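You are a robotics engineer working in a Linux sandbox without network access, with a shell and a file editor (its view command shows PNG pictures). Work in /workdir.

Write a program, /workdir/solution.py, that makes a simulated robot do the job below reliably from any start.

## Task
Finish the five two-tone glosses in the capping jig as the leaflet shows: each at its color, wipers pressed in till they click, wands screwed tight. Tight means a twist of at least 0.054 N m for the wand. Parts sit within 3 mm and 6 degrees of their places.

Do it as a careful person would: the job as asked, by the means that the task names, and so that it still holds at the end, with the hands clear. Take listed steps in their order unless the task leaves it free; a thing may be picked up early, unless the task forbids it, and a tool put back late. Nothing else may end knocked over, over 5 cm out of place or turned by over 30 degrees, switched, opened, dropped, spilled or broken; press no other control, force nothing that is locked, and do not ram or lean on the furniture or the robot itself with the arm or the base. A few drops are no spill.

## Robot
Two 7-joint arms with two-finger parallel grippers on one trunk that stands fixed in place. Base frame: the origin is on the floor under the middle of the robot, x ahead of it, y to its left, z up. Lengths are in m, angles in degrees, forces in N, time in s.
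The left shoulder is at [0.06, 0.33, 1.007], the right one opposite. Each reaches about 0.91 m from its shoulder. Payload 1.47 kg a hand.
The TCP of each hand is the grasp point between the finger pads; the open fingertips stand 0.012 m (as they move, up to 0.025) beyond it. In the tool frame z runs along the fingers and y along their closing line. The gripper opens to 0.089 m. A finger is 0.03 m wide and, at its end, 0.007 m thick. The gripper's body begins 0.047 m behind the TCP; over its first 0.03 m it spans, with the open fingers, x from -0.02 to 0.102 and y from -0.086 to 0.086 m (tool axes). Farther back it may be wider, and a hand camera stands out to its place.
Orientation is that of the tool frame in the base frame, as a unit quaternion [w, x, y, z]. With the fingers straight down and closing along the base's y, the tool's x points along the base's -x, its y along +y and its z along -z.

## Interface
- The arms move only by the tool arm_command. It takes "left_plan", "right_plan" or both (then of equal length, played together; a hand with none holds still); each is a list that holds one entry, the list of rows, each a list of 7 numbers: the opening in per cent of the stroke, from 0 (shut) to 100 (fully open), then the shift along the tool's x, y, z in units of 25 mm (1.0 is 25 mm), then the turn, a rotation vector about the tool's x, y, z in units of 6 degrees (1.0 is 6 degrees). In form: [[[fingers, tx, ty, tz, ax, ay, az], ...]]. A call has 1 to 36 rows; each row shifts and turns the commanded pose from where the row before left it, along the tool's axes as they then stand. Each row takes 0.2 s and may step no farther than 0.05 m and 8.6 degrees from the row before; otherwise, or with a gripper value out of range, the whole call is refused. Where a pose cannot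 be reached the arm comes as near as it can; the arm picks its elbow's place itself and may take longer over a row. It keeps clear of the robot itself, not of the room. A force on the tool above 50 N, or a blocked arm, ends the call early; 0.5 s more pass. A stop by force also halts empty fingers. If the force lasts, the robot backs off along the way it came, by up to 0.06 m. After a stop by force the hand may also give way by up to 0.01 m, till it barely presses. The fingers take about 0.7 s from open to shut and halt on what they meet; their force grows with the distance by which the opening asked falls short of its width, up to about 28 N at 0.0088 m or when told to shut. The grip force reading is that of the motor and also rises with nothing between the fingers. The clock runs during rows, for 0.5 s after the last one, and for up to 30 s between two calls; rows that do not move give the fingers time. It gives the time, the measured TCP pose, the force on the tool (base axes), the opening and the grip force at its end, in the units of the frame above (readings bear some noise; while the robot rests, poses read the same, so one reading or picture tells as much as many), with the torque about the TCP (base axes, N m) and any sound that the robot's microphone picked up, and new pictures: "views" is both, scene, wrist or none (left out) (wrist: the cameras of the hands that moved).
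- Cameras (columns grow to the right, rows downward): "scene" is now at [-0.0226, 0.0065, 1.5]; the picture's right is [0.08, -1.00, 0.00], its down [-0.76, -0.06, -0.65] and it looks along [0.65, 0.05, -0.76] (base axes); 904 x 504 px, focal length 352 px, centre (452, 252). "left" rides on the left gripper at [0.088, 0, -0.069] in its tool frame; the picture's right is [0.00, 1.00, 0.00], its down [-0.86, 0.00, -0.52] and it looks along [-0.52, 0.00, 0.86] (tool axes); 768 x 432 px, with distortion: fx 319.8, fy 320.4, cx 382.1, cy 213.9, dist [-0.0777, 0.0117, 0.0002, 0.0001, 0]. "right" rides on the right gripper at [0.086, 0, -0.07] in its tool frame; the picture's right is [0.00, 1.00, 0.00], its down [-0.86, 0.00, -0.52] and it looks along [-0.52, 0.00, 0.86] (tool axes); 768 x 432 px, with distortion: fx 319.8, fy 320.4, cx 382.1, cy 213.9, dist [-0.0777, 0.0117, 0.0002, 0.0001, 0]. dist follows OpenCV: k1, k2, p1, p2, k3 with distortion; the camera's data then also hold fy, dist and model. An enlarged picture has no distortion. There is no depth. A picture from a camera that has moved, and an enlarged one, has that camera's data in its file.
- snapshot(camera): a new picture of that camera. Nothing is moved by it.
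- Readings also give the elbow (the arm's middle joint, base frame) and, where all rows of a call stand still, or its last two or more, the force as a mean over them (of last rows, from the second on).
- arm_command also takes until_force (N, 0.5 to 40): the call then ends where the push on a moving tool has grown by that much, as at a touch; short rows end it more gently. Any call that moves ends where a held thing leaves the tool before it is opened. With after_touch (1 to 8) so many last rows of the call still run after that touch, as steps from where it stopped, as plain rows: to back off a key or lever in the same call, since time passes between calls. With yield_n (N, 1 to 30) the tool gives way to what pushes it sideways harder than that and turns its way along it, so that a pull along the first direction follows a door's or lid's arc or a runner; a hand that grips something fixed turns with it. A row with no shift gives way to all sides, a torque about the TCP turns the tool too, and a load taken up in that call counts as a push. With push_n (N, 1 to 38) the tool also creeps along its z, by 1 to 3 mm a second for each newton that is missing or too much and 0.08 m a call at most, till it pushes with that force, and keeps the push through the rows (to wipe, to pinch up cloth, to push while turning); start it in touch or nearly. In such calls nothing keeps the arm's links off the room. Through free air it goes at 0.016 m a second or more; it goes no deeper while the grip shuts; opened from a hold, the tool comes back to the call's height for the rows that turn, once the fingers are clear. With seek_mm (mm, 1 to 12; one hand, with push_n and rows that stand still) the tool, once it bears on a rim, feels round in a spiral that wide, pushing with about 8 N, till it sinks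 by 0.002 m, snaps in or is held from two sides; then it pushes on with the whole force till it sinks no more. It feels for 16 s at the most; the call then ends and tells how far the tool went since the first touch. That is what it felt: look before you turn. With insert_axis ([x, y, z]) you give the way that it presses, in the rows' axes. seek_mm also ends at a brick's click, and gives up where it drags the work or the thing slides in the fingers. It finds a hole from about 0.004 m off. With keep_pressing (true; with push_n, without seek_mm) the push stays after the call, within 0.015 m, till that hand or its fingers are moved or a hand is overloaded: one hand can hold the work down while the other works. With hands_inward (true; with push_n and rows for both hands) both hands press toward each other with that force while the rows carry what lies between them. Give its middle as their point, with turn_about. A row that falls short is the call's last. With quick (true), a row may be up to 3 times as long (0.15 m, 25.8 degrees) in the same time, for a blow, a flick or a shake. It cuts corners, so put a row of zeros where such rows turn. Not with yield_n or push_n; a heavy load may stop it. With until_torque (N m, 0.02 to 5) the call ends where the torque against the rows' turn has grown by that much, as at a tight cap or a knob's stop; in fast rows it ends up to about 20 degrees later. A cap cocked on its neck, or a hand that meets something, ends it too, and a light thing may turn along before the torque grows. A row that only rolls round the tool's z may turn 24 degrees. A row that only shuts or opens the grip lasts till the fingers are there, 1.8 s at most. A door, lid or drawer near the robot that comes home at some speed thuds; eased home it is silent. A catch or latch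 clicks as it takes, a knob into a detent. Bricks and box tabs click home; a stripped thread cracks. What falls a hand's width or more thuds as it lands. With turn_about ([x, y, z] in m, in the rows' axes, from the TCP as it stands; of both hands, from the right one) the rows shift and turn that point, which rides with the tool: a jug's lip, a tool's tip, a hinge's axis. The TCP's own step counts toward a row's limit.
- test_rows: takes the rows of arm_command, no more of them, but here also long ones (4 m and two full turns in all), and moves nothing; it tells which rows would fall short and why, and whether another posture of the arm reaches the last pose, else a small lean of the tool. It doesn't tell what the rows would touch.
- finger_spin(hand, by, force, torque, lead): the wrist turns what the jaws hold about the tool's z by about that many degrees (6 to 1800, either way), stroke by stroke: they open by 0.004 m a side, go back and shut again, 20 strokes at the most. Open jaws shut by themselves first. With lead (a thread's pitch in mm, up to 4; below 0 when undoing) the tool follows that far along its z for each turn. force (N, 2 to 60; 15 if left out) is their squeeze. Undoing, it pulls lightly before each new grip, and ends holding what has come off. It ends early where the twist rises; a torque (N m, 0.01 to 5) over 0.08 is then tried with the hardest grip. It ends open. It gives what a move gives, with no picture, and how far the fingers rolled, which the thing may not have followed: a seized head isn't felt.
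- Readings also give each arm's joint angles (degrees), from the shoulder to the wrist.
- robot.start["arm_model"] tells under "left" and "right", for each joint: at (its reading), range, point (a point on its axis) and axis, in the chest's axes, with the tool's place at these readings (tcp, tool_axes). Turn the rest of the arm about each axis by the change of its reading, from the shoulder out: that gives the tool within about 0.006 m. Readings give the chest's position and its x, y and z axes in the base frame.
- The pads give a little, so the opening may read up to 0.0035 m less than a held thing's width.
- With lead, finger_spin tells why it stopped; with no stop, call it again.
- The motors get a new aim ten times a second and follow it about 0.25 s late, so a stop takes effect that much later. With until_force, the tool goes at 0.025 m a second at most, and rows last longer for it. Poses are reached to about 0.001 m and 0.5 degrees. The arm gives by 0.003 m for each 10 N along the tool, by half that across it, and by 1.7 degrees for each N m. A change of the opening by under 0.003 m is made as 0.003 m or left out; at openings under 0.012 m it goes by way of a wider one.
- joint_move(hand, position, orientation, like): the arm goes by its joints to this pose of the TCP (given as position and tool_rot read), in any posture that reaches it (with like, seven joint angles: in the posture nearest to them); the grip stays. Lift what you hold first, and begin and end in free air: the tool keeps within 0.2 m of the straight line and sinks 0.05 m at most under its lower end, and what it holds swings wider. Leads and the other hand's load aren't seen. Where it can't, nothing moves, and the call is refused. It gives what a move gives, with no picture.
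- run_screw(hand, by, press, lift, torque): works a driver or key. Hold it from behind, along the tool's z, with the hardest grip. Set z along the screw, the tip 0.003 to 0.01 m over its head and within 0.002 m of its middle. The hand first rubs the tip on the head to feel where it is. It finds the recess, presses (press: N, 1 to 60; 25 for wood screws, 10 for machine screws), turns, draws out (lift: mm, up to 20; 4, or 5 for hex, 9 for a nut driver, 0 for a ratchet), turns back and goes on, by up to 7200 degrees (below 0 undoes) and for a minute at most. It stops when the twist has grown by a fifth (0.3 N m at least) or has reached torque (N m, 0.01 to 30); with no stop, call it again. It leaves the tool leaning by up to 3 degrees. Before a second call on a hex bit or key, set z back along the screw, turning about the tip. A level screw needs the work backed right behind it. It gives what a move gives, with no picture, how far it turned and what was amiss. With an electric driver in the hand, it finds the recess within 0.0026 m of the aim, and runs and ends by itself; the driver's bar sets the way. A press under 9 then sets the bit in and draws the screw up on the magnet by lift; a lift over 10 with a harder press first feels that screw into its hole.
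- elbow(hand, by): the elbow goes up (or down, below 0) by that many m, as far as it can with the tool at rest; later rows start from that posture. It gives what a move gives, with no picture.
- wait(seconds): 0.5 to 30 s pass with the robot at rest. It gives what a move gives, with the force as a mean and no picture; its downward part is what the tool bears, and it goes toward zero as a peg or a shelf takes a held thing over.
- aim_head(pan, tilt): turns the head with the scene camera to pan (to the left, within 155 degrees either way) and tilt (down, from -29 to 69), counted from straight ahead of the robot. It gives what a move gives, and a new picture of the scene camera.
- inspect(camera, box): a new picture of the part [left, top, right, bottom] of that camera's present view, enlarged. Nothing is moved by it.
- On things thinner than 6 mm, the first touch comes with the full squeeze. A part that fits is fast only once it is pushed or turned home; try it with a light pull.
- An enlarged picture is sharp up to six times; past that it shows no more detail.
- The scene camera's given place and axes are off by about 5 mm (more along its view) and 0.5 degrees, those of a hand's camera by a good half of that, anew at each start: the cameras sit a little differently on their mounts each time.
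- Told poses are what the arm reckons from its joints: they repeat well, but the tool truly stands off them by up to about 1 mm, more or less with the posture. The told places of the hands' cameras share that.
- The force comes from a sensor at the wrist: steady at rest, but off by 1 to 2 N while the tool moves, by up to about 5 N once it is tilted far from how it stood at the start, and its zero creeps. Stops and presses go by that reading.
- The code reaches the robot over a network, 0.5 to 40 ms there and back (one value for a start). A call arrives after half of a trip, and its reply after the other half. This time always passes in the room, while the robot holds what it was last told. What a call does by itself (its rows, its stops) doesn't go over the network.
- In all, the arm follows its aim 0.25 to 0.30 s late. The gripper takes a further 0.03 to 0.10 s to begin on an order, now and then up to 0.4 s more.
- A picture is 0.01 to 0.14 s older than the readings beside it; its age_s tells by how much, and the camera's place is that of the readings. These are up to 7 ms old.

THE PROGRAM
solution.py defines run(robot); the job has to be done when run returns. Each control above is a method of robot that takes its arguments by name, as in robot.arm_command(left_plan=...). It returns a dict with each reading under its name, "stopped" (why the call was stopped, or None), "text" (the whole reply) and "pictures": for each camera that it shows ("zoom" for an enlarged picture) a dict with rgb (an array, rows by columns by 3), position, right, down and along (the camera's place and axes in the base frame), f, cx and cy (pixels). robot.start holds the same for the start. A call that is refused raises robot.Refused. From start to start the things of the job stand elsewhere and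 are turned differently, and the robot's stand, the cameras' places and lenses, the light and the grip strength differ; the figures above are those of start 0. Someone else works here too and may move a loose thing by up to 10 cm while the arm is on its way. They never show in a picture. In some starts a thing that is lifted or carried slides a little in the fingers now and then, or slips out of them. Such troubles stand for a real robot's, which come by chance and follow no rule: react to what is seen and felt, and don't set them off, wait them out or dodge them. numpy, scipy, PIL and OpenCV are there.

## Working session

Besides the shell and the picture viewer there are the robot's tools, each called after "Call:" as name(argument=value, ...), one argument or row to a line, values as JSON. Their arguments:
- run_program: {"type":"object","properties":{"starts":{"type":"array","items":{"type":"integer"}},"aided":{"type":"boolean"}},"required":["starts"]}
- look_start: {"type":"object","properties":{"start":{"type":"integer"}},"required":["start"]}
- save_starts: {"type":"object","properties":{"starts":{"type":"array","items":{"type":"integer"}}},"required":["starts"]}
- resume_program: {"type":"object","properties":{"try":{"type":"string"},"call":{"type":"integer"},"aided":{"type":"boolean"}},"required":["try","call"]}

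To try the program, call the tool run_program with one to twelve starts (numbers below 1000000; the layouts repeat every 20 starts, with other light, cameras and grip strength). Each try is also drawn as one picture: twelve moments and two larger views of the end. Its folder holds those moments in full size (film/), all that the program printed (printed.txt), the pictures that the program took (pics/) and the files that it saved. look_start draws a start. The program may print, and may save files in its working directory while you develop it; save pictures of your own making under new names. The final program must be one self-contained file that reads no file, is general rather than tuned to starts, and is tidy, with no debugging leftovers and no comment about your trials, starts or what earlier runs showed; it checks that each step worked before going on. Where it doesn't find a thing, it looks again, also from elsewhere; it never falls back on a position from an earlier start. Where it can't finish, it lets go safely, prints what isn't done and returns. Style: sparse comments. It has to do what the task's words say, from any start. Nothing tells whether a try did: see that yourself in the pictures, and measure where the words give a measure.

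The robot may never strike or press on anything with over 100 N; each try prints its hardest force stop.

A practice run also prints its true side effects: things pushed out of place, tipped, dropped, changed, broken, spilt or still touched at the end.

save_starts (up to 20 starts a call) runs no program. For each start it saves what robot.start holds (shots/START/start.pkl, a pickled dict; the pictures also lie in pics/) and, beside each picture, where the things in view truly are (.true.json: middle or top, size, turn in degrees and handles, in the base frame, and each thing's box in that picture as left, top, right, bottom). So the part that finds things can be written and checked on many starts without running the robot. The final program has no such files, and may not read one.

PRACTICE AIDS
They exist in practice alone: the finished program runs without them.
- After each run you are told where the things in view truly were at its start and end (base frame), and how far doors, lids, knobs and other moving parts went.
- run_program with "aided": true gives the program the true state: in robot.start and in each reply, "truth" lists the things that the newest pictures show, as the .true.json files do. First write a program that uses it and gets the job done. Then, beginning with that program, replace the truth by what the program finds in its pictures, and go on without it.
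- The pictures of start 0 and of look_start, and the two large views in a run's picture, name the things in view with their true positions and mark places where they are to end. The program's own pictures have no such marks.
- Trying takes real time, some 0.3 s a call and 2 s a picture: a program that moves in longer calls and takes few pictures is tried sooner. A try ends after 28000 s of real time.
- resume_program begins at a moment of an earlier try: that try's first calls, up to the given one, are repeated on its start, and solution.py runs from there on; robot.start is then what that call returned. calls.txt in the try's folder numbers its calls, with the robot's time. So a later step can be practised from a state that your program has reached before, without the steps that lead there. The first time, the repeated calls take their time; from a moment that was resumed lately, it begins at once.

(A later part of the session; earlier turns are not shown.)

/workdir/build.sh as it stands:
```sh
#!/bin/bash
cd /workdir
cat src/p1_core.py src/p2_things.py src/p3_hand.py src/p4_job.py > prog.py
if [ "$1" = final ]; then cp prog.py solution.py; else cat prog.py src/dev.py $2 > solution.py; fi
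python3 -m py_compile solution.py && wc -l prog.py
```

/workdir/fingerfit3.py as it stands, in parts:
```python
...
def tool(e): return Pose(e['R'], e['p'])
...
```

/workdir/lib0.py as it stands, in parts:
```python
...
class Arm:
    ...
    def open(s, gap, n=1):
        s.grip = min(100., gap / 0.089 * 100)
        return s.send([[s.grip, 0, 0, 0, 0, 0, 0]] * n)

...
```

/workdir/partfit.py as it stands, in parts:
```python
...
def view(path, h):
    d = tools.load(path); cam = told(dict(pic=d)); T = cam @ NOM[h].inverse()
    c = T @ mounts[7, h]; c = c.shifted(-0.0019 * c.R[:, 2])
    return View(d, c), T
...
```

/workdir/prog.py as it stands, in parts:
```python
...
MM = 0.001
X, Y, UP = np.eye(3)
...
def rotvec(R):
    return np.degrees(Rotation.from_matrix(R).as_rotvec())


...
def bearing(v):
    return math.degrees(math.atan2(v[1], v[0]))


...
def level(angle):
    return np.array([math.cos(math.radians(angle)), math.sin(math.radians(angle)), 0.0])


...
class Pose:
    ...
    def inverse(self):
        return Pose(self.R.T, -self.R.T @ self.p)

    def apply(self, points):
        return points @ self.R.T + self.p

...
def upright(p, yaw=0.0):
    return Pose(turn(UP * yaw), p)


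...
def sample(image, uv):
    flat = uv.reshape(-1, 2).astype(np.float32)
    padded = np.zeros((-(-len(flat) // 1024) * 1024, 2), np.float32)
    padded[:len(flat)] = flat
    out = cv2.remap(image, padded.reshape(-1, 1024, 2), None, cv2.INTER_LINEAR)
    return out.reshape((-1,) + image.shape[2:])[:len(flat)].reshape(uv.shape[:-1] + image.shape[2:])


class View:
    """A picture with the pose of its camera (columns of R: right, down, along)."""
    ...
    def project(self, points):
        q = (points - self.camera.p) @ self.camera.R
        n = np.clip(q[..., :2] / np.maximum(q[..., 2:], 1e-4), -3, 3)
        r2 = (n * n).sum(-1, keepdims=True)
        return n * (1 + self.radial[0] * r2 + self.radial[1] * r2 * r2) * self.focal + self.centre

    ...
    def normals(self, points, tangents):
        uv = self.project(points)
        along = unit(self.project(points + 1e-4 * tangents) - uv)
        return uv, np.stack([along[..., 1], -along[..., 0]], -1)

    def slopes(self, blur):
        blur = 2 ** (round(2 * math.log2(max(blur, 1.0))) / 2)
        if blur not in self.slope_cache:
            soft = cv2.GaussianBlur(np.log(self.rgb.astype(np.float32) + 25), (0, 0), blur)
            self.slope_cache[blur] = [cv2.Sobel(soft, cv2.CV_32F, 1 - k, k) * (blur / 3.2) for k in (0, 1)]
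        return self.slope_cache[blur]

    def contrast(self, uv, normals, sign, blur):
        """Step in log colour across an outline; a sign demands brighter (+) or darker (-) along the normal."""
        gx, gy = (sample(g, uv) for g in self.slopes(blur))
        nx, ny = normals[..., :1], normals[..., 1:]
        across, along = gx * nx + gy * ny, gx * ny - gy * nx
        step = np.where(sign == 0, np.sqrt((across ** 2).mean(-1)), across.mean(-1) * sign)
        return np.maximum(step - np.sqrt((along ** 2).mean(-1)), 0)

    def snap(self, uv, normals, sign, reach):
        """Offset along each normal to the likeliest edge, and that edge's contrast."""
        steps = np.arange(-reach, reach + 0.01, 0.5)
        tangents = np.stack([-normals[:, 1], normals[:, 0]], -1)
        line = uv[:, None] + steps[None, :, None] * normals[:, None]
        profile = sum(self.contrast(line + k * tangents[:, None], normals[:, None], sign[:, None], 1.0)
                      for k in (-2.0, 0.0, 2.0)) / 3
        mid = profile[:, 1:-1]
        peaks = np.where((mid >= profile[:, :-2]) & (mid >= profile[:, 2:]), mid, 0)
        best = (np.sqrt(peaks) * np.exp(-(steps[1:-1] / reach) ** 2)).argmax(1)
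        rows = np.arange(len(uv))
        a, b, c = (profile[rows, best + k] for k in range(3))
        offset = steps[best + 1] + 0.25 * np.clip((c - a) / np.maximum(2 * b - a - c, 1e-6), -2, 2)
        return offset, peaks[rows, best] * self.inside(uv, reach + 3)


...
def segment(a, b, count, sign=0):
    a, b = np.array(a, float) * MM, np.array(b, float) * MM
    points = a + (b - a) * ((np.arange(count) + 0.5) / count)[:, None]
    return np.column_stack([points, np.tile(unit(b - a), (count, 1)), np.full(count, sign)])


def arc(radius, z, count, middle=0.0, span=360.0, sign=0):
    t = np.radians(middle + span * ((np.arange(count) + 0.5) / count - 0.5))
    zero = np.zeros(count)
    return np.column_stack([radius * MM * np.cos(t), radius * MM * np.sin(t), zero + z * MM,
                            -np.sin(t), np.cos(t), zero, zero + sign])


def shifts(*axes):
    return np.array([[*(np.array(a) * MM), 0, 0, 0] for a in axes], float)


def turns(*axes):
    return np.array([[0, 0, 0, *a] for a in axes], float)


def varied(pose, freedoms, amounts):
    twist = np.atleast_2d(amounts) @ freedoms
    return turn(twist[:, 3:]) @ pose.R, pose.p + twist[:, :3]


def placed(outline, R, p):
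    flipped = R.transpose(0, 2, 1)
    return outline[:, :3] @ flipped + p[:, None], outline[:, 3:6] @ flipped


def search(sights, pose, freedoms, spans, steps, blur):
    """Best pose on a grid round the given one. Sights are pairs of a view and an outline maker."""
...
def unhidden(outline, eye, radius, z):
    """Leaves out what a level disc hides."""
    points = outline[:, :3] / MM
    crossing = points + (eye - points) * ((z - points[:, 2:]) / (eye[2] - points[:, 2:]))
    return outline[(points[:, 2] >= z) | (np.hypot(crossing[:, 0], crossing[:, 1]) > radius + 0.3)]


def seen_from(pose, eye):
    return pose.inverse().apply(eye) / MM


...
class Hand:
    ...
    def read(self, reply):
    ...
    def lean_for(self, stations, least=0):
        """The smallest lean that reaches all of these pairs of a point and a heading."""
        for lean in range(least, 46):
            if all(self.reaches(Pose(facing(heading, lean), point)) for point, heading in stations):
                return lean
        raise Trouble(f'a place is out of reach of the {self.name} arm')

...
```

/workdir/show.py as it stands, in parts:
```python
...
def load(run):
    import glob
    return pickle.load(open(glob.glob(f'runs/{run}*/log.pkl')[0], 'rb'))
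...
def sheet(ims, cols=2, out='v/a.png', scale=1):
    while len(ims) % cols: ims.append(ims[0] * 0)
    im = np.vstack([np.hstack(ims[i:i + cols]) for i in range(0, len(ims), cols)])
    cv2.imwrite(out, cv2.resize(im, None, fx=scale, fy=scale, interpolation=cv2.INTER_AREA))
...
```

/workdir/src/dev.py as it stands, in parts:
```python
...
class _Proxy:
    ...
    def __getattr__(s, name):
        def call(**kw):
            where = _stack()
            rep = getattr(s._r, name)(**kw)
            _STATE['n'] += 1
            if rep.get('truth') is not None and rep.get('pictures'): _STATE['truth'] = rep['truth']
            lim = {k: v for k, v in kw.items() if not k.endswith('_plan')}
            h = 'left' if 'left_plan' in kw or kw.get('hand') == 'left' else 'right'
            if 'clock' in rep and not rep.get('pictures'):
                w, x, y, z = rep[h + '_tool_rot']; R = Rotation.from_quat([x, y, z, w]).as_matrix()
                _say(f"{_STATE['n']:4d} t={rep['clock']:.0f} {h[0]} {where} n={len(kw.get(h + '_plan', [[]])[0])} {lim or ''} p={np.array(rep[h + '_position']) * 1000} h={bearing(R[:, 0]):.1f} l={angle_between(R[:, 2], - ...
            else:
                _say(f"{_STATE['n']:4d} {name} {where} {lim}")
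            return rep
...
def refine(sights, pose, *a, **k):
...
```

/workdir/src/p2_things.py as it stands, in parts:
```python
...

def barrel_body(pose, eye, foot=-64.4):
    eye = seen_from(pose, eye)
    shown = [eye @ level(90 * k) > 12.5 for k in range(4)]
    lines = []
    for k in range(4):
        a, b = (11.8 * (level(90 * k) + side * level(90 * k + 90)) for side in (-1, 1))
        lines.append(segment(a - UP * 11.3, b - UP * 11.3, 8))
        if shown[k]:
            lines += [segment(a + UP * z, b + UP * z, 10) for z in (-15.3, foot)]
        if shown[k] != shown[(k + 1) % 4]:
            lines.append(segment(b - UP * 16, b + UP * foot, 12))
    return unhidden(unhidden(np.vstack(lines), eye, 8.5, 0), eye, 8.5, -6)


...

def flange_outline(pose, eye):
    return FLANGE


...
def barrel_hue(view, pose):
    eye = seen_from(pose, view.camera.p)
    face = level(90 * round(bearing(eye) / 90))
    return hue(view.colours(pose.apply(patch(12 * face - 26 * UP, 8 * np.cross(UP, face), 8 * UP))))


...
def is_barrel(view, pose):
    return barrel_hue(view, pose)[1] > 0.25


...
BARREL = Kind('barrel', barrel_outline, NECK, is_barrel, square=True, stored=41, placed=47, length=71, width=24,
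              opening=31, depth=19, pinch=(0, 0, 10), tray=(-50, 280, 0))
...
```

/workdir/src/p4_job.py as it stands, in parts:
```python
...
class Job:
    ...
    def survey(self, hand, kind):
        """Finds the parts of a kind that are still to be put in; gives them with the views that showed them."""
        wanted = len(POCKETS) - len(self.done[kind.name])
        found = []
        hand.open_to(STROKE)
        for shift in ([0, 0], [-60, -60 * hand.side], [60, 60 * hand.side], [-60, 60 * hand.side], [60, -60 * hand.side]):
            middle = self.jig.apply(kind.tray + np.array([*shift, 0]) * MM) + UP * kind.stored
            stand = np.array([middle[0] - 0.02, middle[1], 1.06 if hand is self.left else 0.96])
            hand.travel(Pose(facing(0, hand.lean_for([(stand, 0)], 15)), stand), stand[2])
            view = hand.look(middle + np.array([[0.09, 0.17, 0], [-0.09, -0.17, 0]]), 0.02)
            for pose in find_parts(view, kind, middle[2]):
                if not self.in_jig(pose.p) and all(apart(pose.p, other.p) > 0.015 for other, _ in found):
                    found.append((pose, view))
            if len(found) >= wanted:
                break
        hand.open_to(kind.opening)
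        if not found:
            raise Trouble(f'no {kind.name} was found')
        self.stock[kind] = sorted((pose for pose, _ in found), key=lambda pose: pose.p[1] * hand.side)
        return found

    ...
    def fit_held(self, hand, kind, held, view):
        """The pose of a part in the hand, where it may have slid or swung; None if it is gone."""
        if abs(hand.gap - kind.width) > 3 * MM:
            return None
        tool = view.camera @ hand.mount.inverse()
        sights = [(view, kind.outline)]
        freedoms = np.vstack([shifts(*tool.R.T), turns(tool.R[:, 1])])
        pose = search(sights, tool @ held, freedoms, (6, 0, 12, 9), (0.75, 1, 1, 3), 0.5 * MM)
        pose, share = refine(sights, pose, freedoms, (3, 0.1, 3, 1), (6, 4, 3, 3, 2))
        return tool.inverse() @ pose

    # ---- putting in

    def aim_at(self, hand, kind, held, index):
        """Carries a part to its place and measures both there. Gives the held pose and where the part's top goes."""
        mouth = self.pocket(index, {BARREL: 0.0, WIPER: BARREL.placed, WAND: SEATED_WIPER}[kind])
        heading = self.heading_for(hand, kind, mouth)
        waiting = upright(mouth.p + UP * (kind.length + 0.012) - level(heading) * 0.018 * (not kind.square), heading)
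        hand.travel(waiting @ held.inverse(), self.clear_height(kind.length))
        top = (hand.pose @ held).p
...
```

View /workdir/v/a.png

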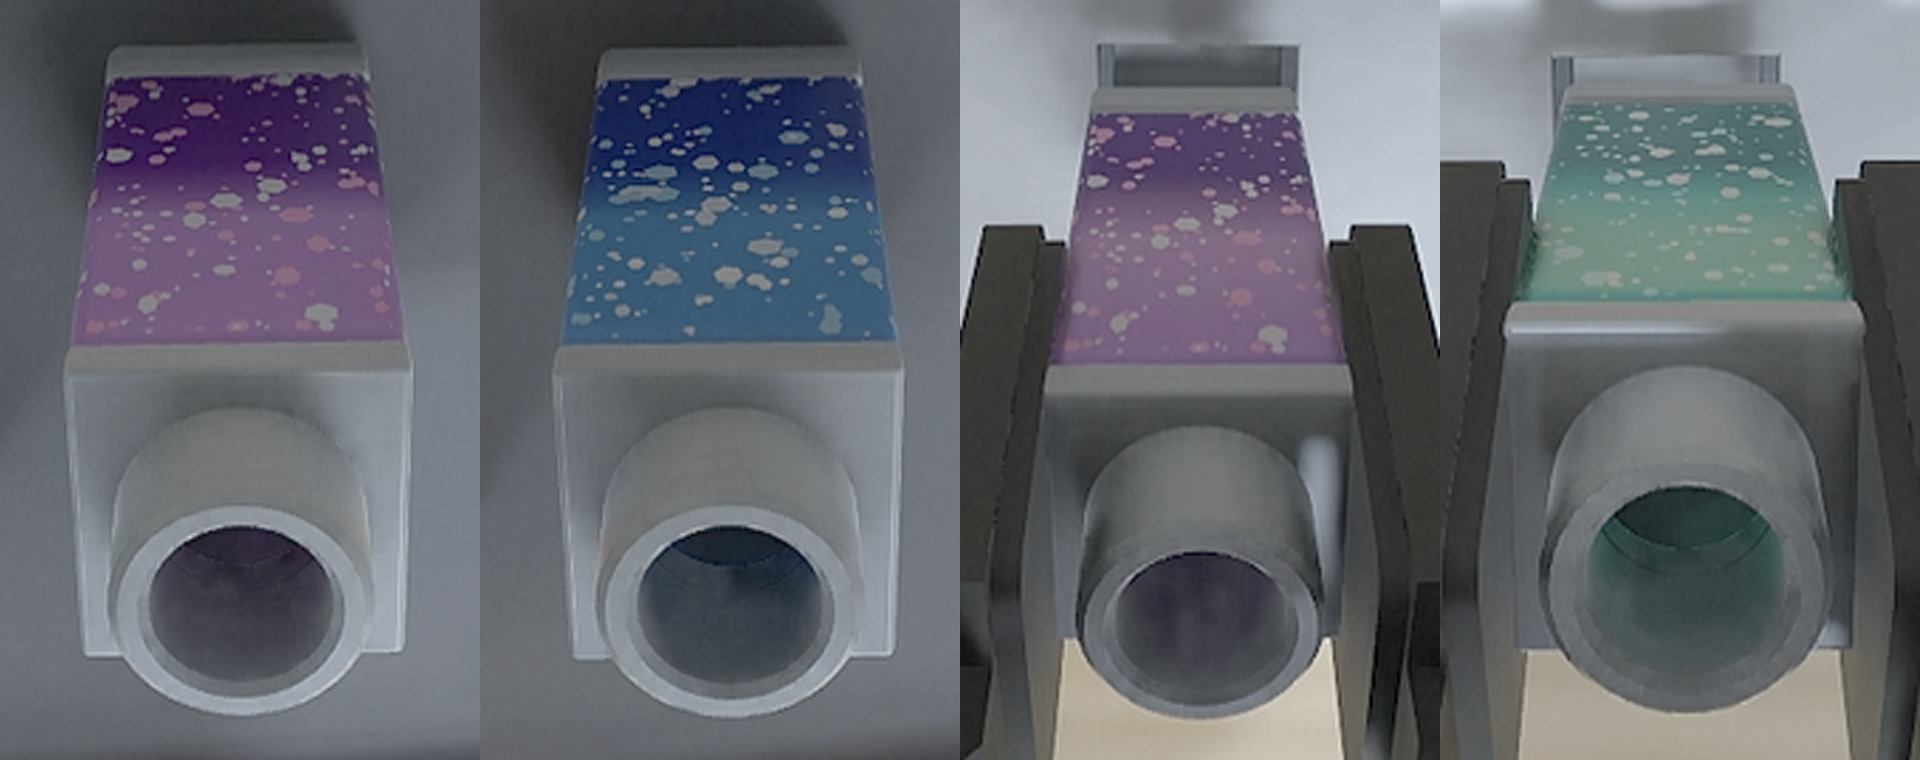

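```bash
cd /workdir && python3 - <<'E'
s = open('src/p1_core.py').read()
old = s[s.index('    def slopes(self, blur):'):s.index('    def snap(self')]
new = '''    def slopes(self, blur):
        blur = 2 ** (round(2 * math.log2(max(blur, 1.0))) / 2)
        if blur not in self.slope_cache:
            logs = np.log(self.rgb.astype(np.float32) + 25)
            soft = cv2.GaussianBlur(np.dstack([logs, np.ptp(logs, axis=2)]), (0, 0), blur)
            self.slope_cache[blur] = [cv2.Sobel(soft, cv2.CV_32F, 1 - k, k) * (blur / 3.2) for k in (0, 1)]
        return self.slope_cache[blur]

    def contrast(self, uv, normals, sign, blur):
        """Step in log colour across an outline. A sign asks for a rise in brightness (1) or saturation (2)
        along the normal, or for a fall if it is negative."""
        gx, gy = (sample(g, uv) for g in self.slopes(blur))
        nx, ny = normals[..., :1], normals[..., 1:]
        across, along = gx * nx + gy * ny, gx * ny - gy * nx
        rise = np.where(np.abs(sign) == 2, across[..., 3], across[..., :3].mean(-1)) * np.sign(sign)
        step = np.where(sign == 0, np.sqrt((across[..., :3] ** 2).mean(-1)), rise)
        return np.maximum(step - np.sqrt((along[..., :3] ** 2).mean(-1)), 0)

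'''
open('src/p1_core.py', 'w').write(s.replace(old, new))
E
./build.sh dev; cat > dv.py <<'E'
from prog import *
import show
np.set_printoptions(precision=2, suppress=True, linewidth=200)
def mkview(e):
    v = View(dict(rgb=cv2.imdecode(e['png'], 1), f=e['focal'][0], fy=e['focal'][1], cx=e['centre'][0] + .5, cy=e['centre'][1] + .5), Pose(*e['camera']))
    v.radial = e['radial']; v.entry = e
    v.tool = v.camera @ Pose(*e['mount']).inverse()
    return v
def overlay(v, shape, pose, label='', scale=1, crop=False):
    im = (255 * (v.rgb[:, :, ::-1] / 255.) ** .7).astype(np.uint8).copy()
    o = shape(pose, v.camera.p); uv = v.project(pose.apply(o[:, :3]))
    if crop:
        lo = np.maximum(uv.min(0) - 25, 0).astype(int); hi = (uv.max(0) + 25).astype(int)
        im = im[lo[1]:hi[1], lo[0]:hi[0]]; scale = min(crop[0] / im.shape[1], crop[1] / im.shape[0]); uv = uv - lo
    im = cv2.resize(im, None, fx=scale, fy=scale, interpolation=cv2.INTER_CUBIC)
    for u, w in (uv + .5) * scale - .5: cv2.circle(im, (int(round(u)), int(round(w))), 1, (0, 0, 255), -1)
    if crop:
        out = np.zeros((crop[1], crop[0], 3), np.uint8); out[:im.shape[0], :im.shape[1]] = im[:crop[1], :crop[0]]; im = out
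    cv2.putText(im, label, (3, 14), 0, 0.45, (0, 255, 255), 1)
    return im
def joint(shape, m, data, reaches=(4, 3, 3, 2, 2), sig=0.5):
    m = np.array(m, float); m0 = m.copy(); nm = len(m)
    for reach in reaches:
        R_, r_, w_ = [], [], []; col = nm; N = nm + sum(len(d[2]) for d in data)
        for v, pose, free in data:
            o = shape(m, pose, v.camera.p); nf = len(free)
            uv, n = v.normals(*placed(o, *varied(pose, free, np.vstack([np.zeros(nf), 0.05 * np.eye(nf)]))))
            off, st = v.snap(uv[0], n[0], o[:, 6], reach)
            A = np.zeros((len(o), N)); A[:, col:col + nf] = (((uv[1:] - uv[0]) * n[0]).sum(-1) / 0.05).T; col += nf
            for k in range(nm):
                mm = m.copy(); mm[k] += 1e-5; o2 = shape(mm, pose, v.camera.p)
                if len(o2) == len(o): A[:, k] = ((v.project(pose.apply(o2[:, :3])) - uv[0]) * n[0]).sum(-1) / 1e-5
            R_.append(A); r_.append(off); w_.append(st ** 2 / (st ** 2 + .04 ** 2))
        A, r, w0 = np.vstack(R_), np.concatenate(r_), np.concatenate(w_); d = np.zeros(N)
        P = np.diag(np.r_[np.full(nm, 1 / sig ** 2), np.full(N - nm, .01)])
        for sc in (2, 1, .6): w = w0 / (1 + ((r - A @ d) / sc) ** 2) ** 1.5; d = np.linalg.solve((A.T * w) @ A + P, (A.T * w) @ r - P @ np.r_[m - m0, np.zeros(N - nm)])
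        m += d[:nm]; col = nm
        for D in data:
            R, p = varied(D[1], D[2], d[col:col + len(D[2])]); col += len(D[2]); D[1] = Pose(R[0], p[0])
    res = r - A @ d
    print('m', m, 'share', np.mean((w0 > .28) & (abs(res) < 1.2)).round(2))
    print('support', [round(float(w[abs(A[:, k]) > 1e-3].mean()), 2) if (abs(A[:, k]) > 1e-3).any() else 0 for k in range(nm)])
    return m
E
cat > t_dims.py <<'E'
from dv import *
L = {e['n']: e for e in show.load('011')}
def barrel(m, pose, eye):
    rof, ron, rin, rif, rb, hs, hw, band, foot, bottom, cw, hsf = m
    e = seen_from(pose, eye); a0 = bearing(e)
    lines = [arc(rof, 0, 18, a0 + 180, 200), arc(ron, 0, 12, a0, 140), arc(rin, 0, 16, a0, 160, -1), arc(rif, 0, 12, a0 + 180, 160)]
    shown = [e @ level(90 * k) > 12.5 for k in range(4)]
    body = [arc(8.5, -rb, 12, a0, 140)]
    for k in range(4):
        n, t = level(90 * k), level(90 * k + 90)
        z = hs if shown[k] else hsf
        body.append(segment(hw * n - 10.5 * t - UP * z, hw * n + 10.5 * t - UP * z, 8))
        if shown[k]:
            body += [segment(12 * n - 10 * t - UP * z, 12 * n + 10 * t - UP * z, c, s) for z, c, s in ((band, 16, -2), (foot, 16, 2), (bottom, 8, 0))]
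        if shown[k] != shown[(k + 1) % 4]:
            body.append(segment(cw * (n + t) - UP * 17, cw * (n + t) - UP * 63, 12))
    return np.vstack(lines + [unhidden(unhidden(np.vstack(body), e, 8.5, 0), e, 8.5, -6)])
data = []
for n in (26, 40, 54):
    f = L[n]['fits'][0]; p = f['p'].copy(); data.append([mkview(L[n]), Pose(f['R'], p), np.vstack([shifts(X, Y), turns(UP)])])
for n in (33, 47, 61):
    f = L[n]['fits'][0]; data.append([mkview(L[n]), upright(f['p'] + (np.array([0.3, 0, -1.2]) * MM if n == 61 else 0)), np.vstack([shifts(X, Y, UP), turns(UP)])])
m = [8.5, 8.2, 6.7, 7.0, 11, 11.4, 11.8, 15.3, 64.4, 70.6, 11.7, 11.3]
p0 = [d[1].p for d in data]
m = joint(barrel, m, data, (6, 4, 3, 3, 2, 2))
for d, p in zip(data, p0): print((d[1].p - p) * 1000, d[1].p * 1000, d[0].tool.inverse().apply(d[1].p) * 1000)
show.sheet([overlay(v, lambda p, e: barrel(m, p, e), p, crop=(480, 700)) for v, p, _ in data], 3)
E
python3 t_dims.py
```

```text
879 prog.py
m [ 8.36  8.42  6.8   6.98 12.05 10.99 12.   14.94 63.06 70.41 11.83 11.38] share 0.87
support [0.58, 0.61, 0.37, 0.84, 0.41, 0.34, 0.4, 0.8, 0.55, 0.7, 0.56, 0.43]
[ 0.02 -0.08  0.  ] [708.43 254.75 834.59] [ 0.7  -0.31 42.7 ]
[-0.01  0.04  0.  ] [681.96 298.78 834.59] [ 1.25 -0.4  40.39]
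[ 0.02 -0.05  0.  ] [703.33 346.37 834.59] [ 1.98 -0.84 42.81]
[ 0.18 -0.01  0.22] [724.49  99.45 877.45] [ 4.4   0.02 -8.85]
[0.07 0.05 0.14] [724.94  -1.75 876.66] [ 7.8   0.01 -8.5 ]
[-0.14 -0.2   0.88] [725.18 149.39 878.49] [ 2.77  0.26 -8.5 ]
```

View /workdir/v/a.png

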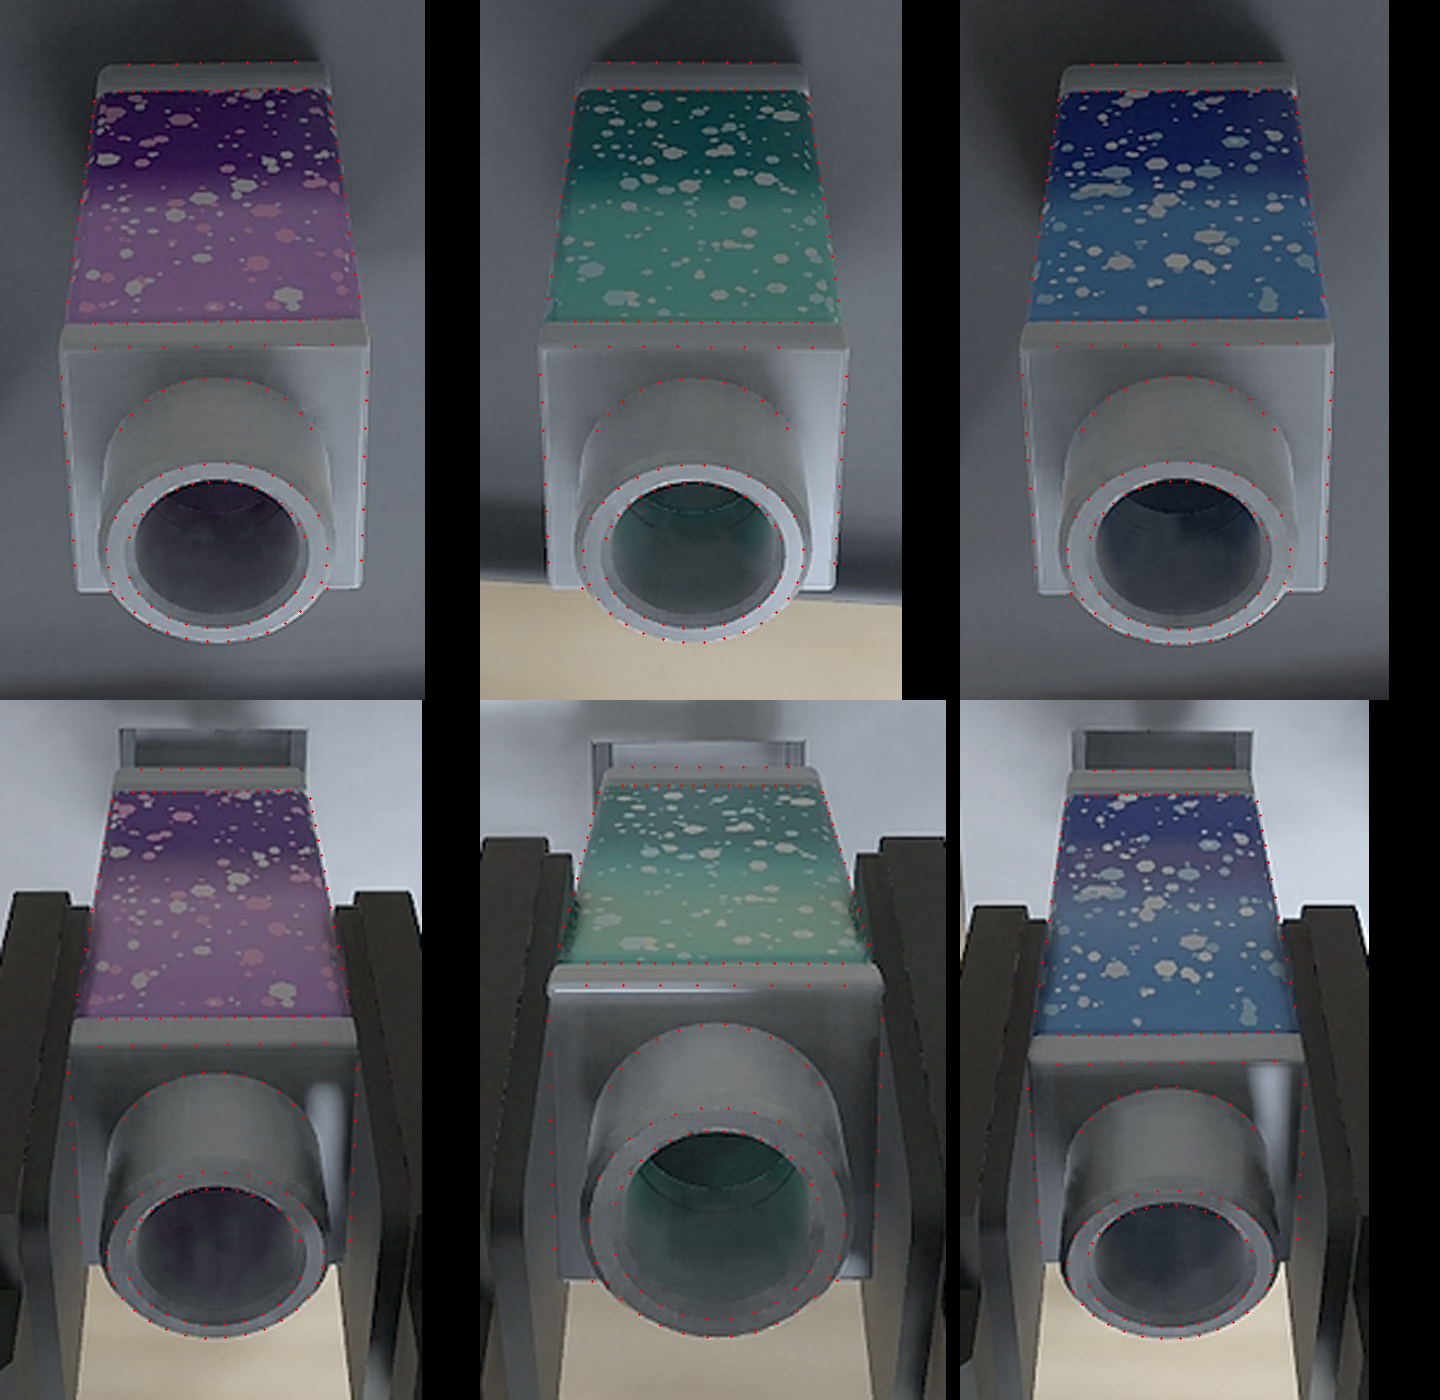

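```bash
cd /workdir && python3 - <<'E'
s = open('src/p2_things.py').read()
old = s[s.index('def barrel_body('):s.index('def flange_outline')]
new = '''def barrel_body(eye, in_pocket):
    shown = [eye @ level(90 * k) > 13 for k in range(4)]
    rules = [(-15, 16, -2)] + ([] if in_pocket else [(-63.05, 16, 2), (-70.4, 8, 0)])
    lines = [arc(8.5, -12, 12, bearing(eye), 140)] if math.hypot(*eye[:2]) > 30 else []
    for k in range(4):
        out, across = level(90 * k), level(90 * k + 90)
        for z, count, sign in [(-11.2, 8, 0)] + rules * int(shown[k]):
            lines.append(segment(12 * out - 10 * across + UP * z, 12 * out + 10 * across + UP * z, count, sign))
        if shown[k] != shown[(k + 1) % 4]:
            corner = 11.83 * (out + across)
            lines.append(segment(corner - UP * 17, corner - UP * (45 if in_pocket else 63), 12))
    return unhidden(unhidden(np.vstack(lines), eye, 8.5, 0), eye, 8.5, -6)


NECK = np.vstack([arc(8.4, 0, 30), arc(6.9, 0, 30, sign=-1)])
FLANGE = np.vstack([arc(8.63, 0, 40), arc(5.8, 0, 32)])
CAP = arc(10.85, 0, 44)


def barrel_outline(pose, eye):
    return np.vstack([NECK, barrel_body(seen_from(pose, eye), False)])


def neck_outline(pose, eye):
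    return np.vstack([NECK, barrel_body(seen_from(pose, eye), True)])


'''
s = s.replace(old, new)
s = s.replace('''    return barrel_hue(view, pose)[1] > 0.25''', '''    eye = seen_from(pose, view.camera.p)
    return np.abs(eye[:2]).max() > 12 + 0.12 * eye[2] and barrel_hue(view, pose)[1] > 0.2''')
open('src/p2_things.py', 'w').write(s)
s = open('src/p4_job.py').read()
s = s.replace("stand = np.array([middle[0] - 0.02,", "stand = np.array([middle[0] + 0.04,").replace("hand.lean_for([(stand, 0)], 15)", "hand.lean_for([(stand, 0)], 12)")
old = s[s.index("        pose = search(sights, tool @ held"):s.index("    # ---- putting in")]
new = '''        guesses = [tool @ held, search(sights, tool @ held, freedoms, (6, 0, 12, 10), (0.75, 1, 1, 2), 0.4 * MM)]
        (kept, kept_share), (slid, slid_share) = (
            refine(sights, guess, freedoms, (3, 0.1, 3, 0.5), (8, 5, 3, 3, 2)) for guess in guesses)
        return tool.inverse() @ (slid if slid_share > kept_share + 0.03 else kept)

'''
s = s.replace(old, new)
open('src/p4_job.py', 'w').write(s)
s = open('src/dev.py').read()
s = s.replace("rep['stopped'] or ''", "(rep['stopped'] or '')[:75]").replace("'head', 'heard'))", "'head', 'heard', 'stopped'))")
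open('src/dev.py', 'w').write(s)
E
./build.sh dev; cat > t_held.py <<'E'
from dv import *
L = {e['n']: e for e in show.load('011')}
class H: pass
for n in (33, 47, 61, 68, 75, 82, 103):
    e = L[n]; v = mkview(e); h = H(); h.gap = e['gap']; h.mount = Pose(*e['mount'])
    f = e['fits'][0]
    held = v.tool.inverse() @ upright(f['p'] + [-.0015, 0, 0], bearing(v.tool.R[:, 0]))
    out = v.tool @ Job.fit_held(None, h, BARREL, held, v)
    print(n, out.p * 1000, rotvec(out.R), refine([(v, barrel_outline)], out, shifts(X), [.01], (2,))[1], [(t['centre'], t['tilt'], t['foot_top_z']) for t in e['truth'] if 'barrel' in t['name'] and t['centre'][2] > .82])
E
python3 t_held.py
```

```text
881 prog.py
33 [724.22  99.47 877.22] [ 0.   -0.27  0.39] 0.8375 [([0.725, 0.1, 0.842], 1, [0.806, 0.878])]
47 [724.68  -1.77 876.31] [-0.   -0.27 -0.24] 0.7888198757763976 [([0.726, -0.002, 0.841], 0, [0.806, 0.877])]
61 [725.06 149.53 878.41] [ 0.   -0.06  0.57] 0.85625 [([0.726, 0.15, 0.843], 0, [0.807, 0.878])]
68 [722.25 149.35 875.69] [-0.01  2.94  0.57] 0.875 [([0.722, 0.15, 0.841], 4, [0.805, 0.877])]
75 [724.51 149.42 879.17] [-0.02  3.75  0.58] 0.875 [([0.723, 0.15, 0.844], 4, [0.808, 0.88])]
82 [724.86 149.46 878.89] [-0.02  3.97  0.57] 0.8875 [([0.724, 0.15, 0.844], 4, [0.807, 0.88])]
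103 [725.   148.29 880.49] [-0.02  4.53  0.48] 0.88125 [([0.723, 0.149, 0.845], 5, [0.809, 0.882])]
```

Call:
run_program(
  starts=[6],
  aided=true,
)

```text
start 6: the program ran to its end; ended at 107 s after 78 calls; force stops 0; side effects: shade purple is still touched; picture: runs/012_start6/film.png
truly, at the start (base frame, m): glitter gloss barrel middle [0.548, 0.441, 0.799], turned -108.0 degrees; glitter gloss barrel middle [0.532, 0.35, 0.799], turned -104.0 degrees; glitter gloss barrel middle [0.564, 0.532, 0.799], turned -100.0 degrees; glitter gloss barrel middle [0.516, 0.4, 0.799], turned -96.0 degrees; glitter gloss barrel middle [0.532, 0.49, 0.799], turned -92.0 degrees; wiper middle [0.531, -0.068, 0.772], turned -90.0 degrees; wand middle [0.611, -0.069, 0.809], turned -90.0 degrees; wiper middle [0.531, -0.114, 0.772], turned -90.0 degrees; wand middle [0.611, -0.115, 0.809], turned -90.0 degrees; wiper middle [0.531, -0.16, 0.772], turned -90.0 degrees; wand middle [0.611, -0.161, 0.809], turned -90.0 degrees; wiper middle [0.53, -0.206, 0.772], turned -90.0 degrees; wand middle [0.61, -0.207, 0.809], turned -90.0 degrees; wiper middle [0.53, -0.252, 0.772], turned -90.0 degrees; wand middle [0.61, -0.253, 0.809], turned -90.0 degrees; filled tube tray middle [0.536, 0.443, 0.766], turned -100.0 degrees
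truly, at the end (base frame, m): glitter gloss barrel middle [0.548, 0.441, 0.799], turned -108.0 degrees; glitter gloss barrel middle [0.627, 0.201, 0.843], turned -91.0 degrees; glitter gloss barrel middle [0.564, 0.532, 0.799], turned -100.0 degrees; glitter gloss barrel middle [0.516, 0.4, 0.799], turned -96.0 degrees; glitter gloss barrel middle [0.532, 0.49, 0.799], turned -92.0 degrees; wiper middle [0.531, -0.068, 0.772], turned -90.0 degrees; wand middle [0.611, -0.069, 0.809], turned -90.0 degrees; wiper middle [0.531, -0.114, 0.772], turned -90.0 degrees; wand middle [0.611, -0.115, 0.809], turned -90.0 degrees; wiper middle [0.531, -0.16, 0.772], turned -90.0 degrees; wand middle [0.611, -0.161, 0.809], turned -90.0 degrees; wiper middle [0.53, -0.206, 0.772], turned -90.0 degrees; wand middle [0.61, -0.207, 0.809], turned -90.0 degrees; wiper middle [0.53, -0.252, 0.772], turned -90.0 degrees; wand middle [0.61, -0.253, 0.809], turned -90.0 degrees; capping jig middle [0.625, 0.15, 0.777], turned -90.0 degrees
Not finished: a barrel would not go in
real 99 cpu 8
```

```bash
cd /workdir && cut -c1-230 runs/012_start6/log.txt | sed -n '15,75p'; python3 show.py 012 survey pick read_jig 31 38
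```

```text
  14 inspect calibrate/calibrate/_look/look {'camera': 'left', 'box': [224, 215, 540, 393]}
  15 t=26 l calibrate/calibrate n=6  p=[535.9 153.7 855.7] h=0.1 l=31.2 gap=19.9 gf=0.1 F=[0.3, -0.1, 0.5] Tz=0.0   
  16 inspect calibrate/calibrate/_look/look {'camera': 'left', 'box': [239, 219, 525, 379]}
       fit calibrate/calibrate <lambda> p=[ 1.8 -3.5 -4.5] yaw=0.0 tilt=0.3 share=0.99 moved=[ 0.5  0.5 -0.5] 
  17 t=29 l read_jig/stand_at/travel/move n=8  p=[501.2 154.1 879.2] h=0.1 l=31.2 gap=19.9 gf=0.2 F=[-0.1, -0.3, -0.1] Tz=0.02   
  18 inspect read_jig/_look/look {'camera': 'left', 'box': [125, 0, 623, 280]}
       fit read_jig/fit_jig jig_outline p=[626.  149.8 793.8] yaw=-0.1 tilt=0.0 share=0.99 moved=[-0.2  0.2 -0. ] err=[ 1.  -0.2 -0.2] dyaw=-0.1 truetilt=0
  19 t=30 l match_colours/survey/open_to n=1  p=[501.2 154.1 879.2] h=0.1 l=31.2 gap=88.8 gf=0.1 F=[-0.1, -0.3, -0.1] Tz=0.02   
  20 t=34 l match_colours/survey/travel/move n=18  p=[ 616.9  429.1 1059.4] h=0.0 l=11.9 gap=88.8 gf=0.0 F=[0.0, -0.2, 0.0] Tz=0.0   
  21 inspect match_colours/survey/_look/look {'camera': 'left', 'box': [176, 103, 546, 311]}
       fit match_colours/survey/find_parts/locate barrel_outline p=[533.6 490.2 834.8] yaw=-2.9 tilt=0.0 share=0.83 moved=[-0.1  0.2  0. ] err=[ 1.6  0.2 -0.2] dyaw=-0.9 truetilt=0
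       fit match_colours/survey/find_parts/locate barrel_outline p=[565.3 531.6 834.8] yaw=-10.4 tilt=0.0 share=0.80 moved=[0.1 0.  0. ] err=[ 1.3 -0.4 -0.2] dyaw=-0.4 truetilt=0
       fit match_colours/survey/find_parts/locate barrel_outline p=[533.2 349.8 834.8] yaw=-14.2 tilt=0.0 share=0.77 moved=[-0.  -0.3  0. ] err=[ 1.2 -0.2 -0.2] dyaw=-0.2 truetilt=0
       fit match_colours/survey/find_parts/locate barrel_outline p=[549.2 440.6 834.8] yaw=-17.8 tilt=0.0 share=0.73 moved=[-0.  0.  0.] err=[ 1.2 -0.4 -0.2] dyaw=0.2 truetilt=0
       fit match_colours/survey/find_parts/locate barrel_outline p=[517.5 399.6 834.8] yaw=-5.8 tilt=0.0 share=0.80 moved=[-0.2 -0.   0. ] err=[ 1.5 -0.4 -0.2] dyaw=0.2 truetilt=0
  22 t=38 l match_colours/survey/open_to n=1  p=[ 616.9  429.  1059.5] h=0.0 l=11.9 gap=30.4 gf=0.0 F=[-0.1, -0.2, 0.0] Tz=0.0   
  23 t=40 l pick/travel/move n=11  p=[533.2 349.4 875.4] h=-14.2 l=0.2 gap=30.4 gf=0.1 F=[-0.1, 0.1, -0.1] Tz=0.01   
  24 inspect pick/_look/look {'camera': 'left', 'box': [212, 126, 534, 308]}
       fit pick/locate barrel_outline p=[532.9 349.9 834.8] yaw=-14.1 tilt=0.0 share=0.90 moved=[-0.2  0.1  0. ] err=[ 0.9 -0.1 -0.2] dyaw=-0.1 truetilt=0
  25 t=42 l pick/move n=2  p=[533.5 349.3 873.9] h=-14.2 l=0.2 gap=30.4 gf=0.0 F=[0.1, 0.1, 0.0] Tz=0.01   
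  26 t=43 l pick/home_in/move n=2  p=[532.7 350.2 864.3] h=-14.2 l=0.2 gap=30.4 gf=0.1 F=[0.0, 0.1, -0.2] Tz=0.01   
  27 t=45 l pick/move n=9 {'until_force': 4} p=[532.6 350.  826.1] h=-14.1 l=0.3 gap=30.4 gf=0.1 F=[0.1, 0.1, 0.1] Tz=0.01   
  28 t=46 l pick/open_to n=1  p=[532.6 350.  826.2] h=-14.1 l=0.3 gap=23.9 gf=28.1 F=[0.0, 0.0, 0.2] Tz=0.0   
  29 t=47 l pick/move n=4  p=[532.5 349.4 838.4] h=-14.1 l=0.3 gap=23.9 gf=28.1 F=[-0.1, 0.0, -0.4] Tz=0.01   
  30 t=51 l insert/aim_at/travel/move n=15  p=[626.1 200.5 868. ] h=0.1 l=0.5 gap=23.9 gf=28.4 F=[0.1, 0.0, -0.5] Tz=0.0   
  31 inspect insert/aim_at/_look/look {'camera': 'left', 'box': [92, 115, 656, 432]}
       fit insert/aim_at/fit_held/<genexpr> barrel_outline p=[626.2 200.6 876.1] yaw=0.1 tilt=0.4 share=0.79 moved=[-1.5  0.  -0.8] err=[ 0.2 -0.4 -0.9] dyaw=0.1 truetilt=0
       fit insert/aim_at/fit_held/<genexpr> barrel_outline p=[626.2 200.6 876.1] yaw=0.1 tilt=0.5 share=0.80 moved=[-0.   0.   0.2] err=[ 0.2 -0.4 -0.9] dyaw=0.1 truetilt=0
       HELD barrel was=[ 0.3  0.  -8.6] change=[-1.5 -0.   0.8] turn=[ 0.   0.4 -0. ]
       fit insert/aim_at/locate jig_outline p=[626.4 149.7 793.8] yaw=-0.1 tilt=0.0 share=0.85 moved=[-0.1 -0.1  0. ] err=[ 1.4 -0.3 -0.2] dyaw=-0.1 truetilt=0
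  32 t=52 l insert/move n=2  p=[628.  200.3 869.7] h=0.1 l=1.1 gap=23.9 gf=27.7 F=[-0.1, 0.1, -0.2] Tz=0.01   
  33 t=54 l insert/home_in/move n=2  p=[627.7 199.3 864. ] h=-0.0 l=0.7 gap=23.9 gf=27.7 F=[0.2, 0.1, -0.5] Tz=0.0   
  34 t=54 l insert/home_in/move n=2  p=[627.3 200.3 859.3] h=0.0 l=0.5 gap=23.9 gf=27.8 F=[-0.2, 0.0, -0.5] Tz=0.01   
  35 t=56 l insert/move n=11 {'until_force': 4} p=[627.2 200.4 855.7] h=0.1 l=0.6 gap=23.9 gf=27.8 F=[-0.4, -0.1, -0.1] Tz=0.02 stopped in row 4 (left hand): the force on the tool changed by as much as w  
  36 t=57 l insert/move n=3  p=[627.8 199.2 868.7] h=-0.3 l=0.7 gap=23.9 gf=27.6 F=[-0.3, 0.1, -0.4] Tz=0.01   
  37 t=59 l insert/aim_at/travel/move n=9  p=[627.3 199.5 868.9] h=-0.5 l=0.7 gap=23.9 gf=28.2 F=[-0.1, 0.0, -0.3] Tz=0.01   
  38 inspect insert/aim_at/_look/look {'camera': 'left', 'box': [91, 115, 653, 432]}
       fit insert/aim_at/fit_held/<genexpr> barrel_outline p=[628.  199.8 874.2] yaw=-0.5 tilt=0.2 share=0.63 moved=[ 0.5  0.  -2.4] err=[ 2.  -0.2 -0.8] dyaw=0.5 truetilt=0
       fit insert/aim_at/fit_held/<genexpr> barrel_outline p=[627.1 199.8 873.3] yaw=-0.5 tilt=0.1 share=0.87 moved=[-0.3 -0.  -0.3] err=[ 1.1 -0.2 -1.7] dyaw=0.5 truetilt=0
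       HELD barrel was=[-1.2 -0.  -7.8] change=[-0.3  0.   3.3] turn=[0.  0.1 0. ]
       fit insert/aim_at/locate jig_outline p=[626.7 149.8 793.8] yaw=-0.1 tilt=0.0 share=0.80 moved=[0.1 0.  0. ] err=[ 1.7 -0.2 -0.2] dyaw=-0.1 truetilt=0
  39 t=61 l insert/move n=2  p=[628.5 199.5 871.9] h=-0.3 l=0.7 gap=23.9 gf=27.9 F=[0.1, 0.0, -0.4] Tz=0.01   
  40 t=62 l insert/home_in/move n=2  p=[628.7 199.6 867.1] h=-0.3 l=0.7 gap=23.9 gf=27.8 F=[0.1, 0.2, -0.5] Tz=0.01   
  41 t=63 l insert/home_in/move n=2  p=[628.4 199.7 863.6] h=0.0 l=1.2 gap=23.9 gf=28.2 F=[-0.1, 0.3, -0.4] Tz=0.01   
  42 t=64 l insert/move n=11 {'until_force': 4} p=[627.7 200.  858.4] h=0.1 l=1.2 gap=23.9 gf=27.9 F=[-0.1, 0.3, -0.2] Tz=0.0 stopped in row 4 (left hand): the force on the tool changed by as much as w  
  43 t=65 l insert/move n=3  p=[628.4 199.5 871.8] h=-0.5 l=0.8 gap=23.9 gf=28.2 F=[0.0, -0.1, -0.8] Tz=0.0   
  44 t=68 l insert/aim_at/travel/move n=9  p=[628.  199.8 872.3] h=-0.5 l=0.8 gap=23.9 gf=27.9 F=[-0.2, -0.1, -0.6] Tz=0.01   
  45 inspect insert/aim_at/_look/look {'camera': 'left', 'box': [100, 116, 645, 423]}
       fit insert/aim_at/fit_held/<genexpr> barrel_outline p=[627.9 199.9 877.2] yaw=-0.4 tilt=0.0 share=0.87 moved=[ 0.1 -0.   0.1] err=[ 0.9 -0.1 -0.8] dyaw=0.6 truetilt=0
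       fit insert/aim_at/fit_held/<genexpr> barrel_outline p=[627.9 199.9 877.2] yaw=-0.4 tilt=0.0 share=0.87 moved=[ 0.1 -0.   0.1] err=[ 0.9 -0.1 -0.8] dyaw=0.6 truetilt=0
       HELD barrel was=[-1.4 -0.  -4.5] change=[ 0.1  0.  -0.1] turn=[-0. -0. -0.]
       fit insert/aim_at/locate jig_outline p=[626.5 149.7 793.8] yaw=-0.1 tilt=0.0 share=0.79 moved=[-0.  -0.1  0. ] err=[ 1.5 -0.3 -0.2] dyaw=-0.1 truetilt=0
  46 t=69 l insert/move n=2  p=[628.  199.6 872.6] h=-0.5 l=0.8 gap=23.9 gf=28.0 F=[0.0, -0.1, -0.7] Tz=0.01   
  47 t=70 l insert/home_in/move n=2  p=[627.2 200.7 867.1] h=-0.5 l=0.8 gap=23.9 gf=27.9 F=[0.2, 0.1, -0.4] Tz=0.01   
  48 t=71 l insert/home_in/move n=2  p=[626.5 199.8 862.6] h=0.1 l=0.6 gap=23.9 gf=28.0 F=[-0.1, -0.1, -0.3] Tz=0.01   
  49 t=72 l insert/move n=11 {'until_force': 4} p=[626.8 199.7 858. ] h=0.1 l=0.6 gap=23.9 gf=27.8 F=[-0.3, 0.0, -0.6] Tz=0.03 stopped in row 4 (left hand): the force on the tool changed by as much as w  
  50 t=74 l insert/move n=3  p=[627.7 200.  872.5] h=0.1 l=0.8 gap=23.9 gf=28.0 F=[0.4, 0.4, -0.4] Tz=0.01   
  51 t=76 l insert/aim_at/travel/move n=9  p=[627.6 199.9 872.4] h=0.1 l=0.8 gap=23.9 gf=27.6 F=[-0.1, -0.2, -0.6] Tz=0.01   
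  52 inspect insert/aim_at/_look/look {'camera': 'left', 'box': [100, 116, 646, 423]}
       fit insert/aim_at/fit_held/<genexpr> barrel_outline p=[627.8 200.1 876.8] yaw=0.0 tilt=0.0 share=0.88 moved=[-0. -0. -0.] err=[ 0.8  0.1 -1.2] dyaw=0.0 truetilt=0
       fit insert/aim_at/fit_held/<genexpr> barrel_outline p=[627.8 200.1 876.8] yaw=0.0 tilt=0.0 share=0.88 moved=[-0. -0. -0.] err=[ 0.8  0.1 -1.2] dyaw=0.0 truetilt=0
```

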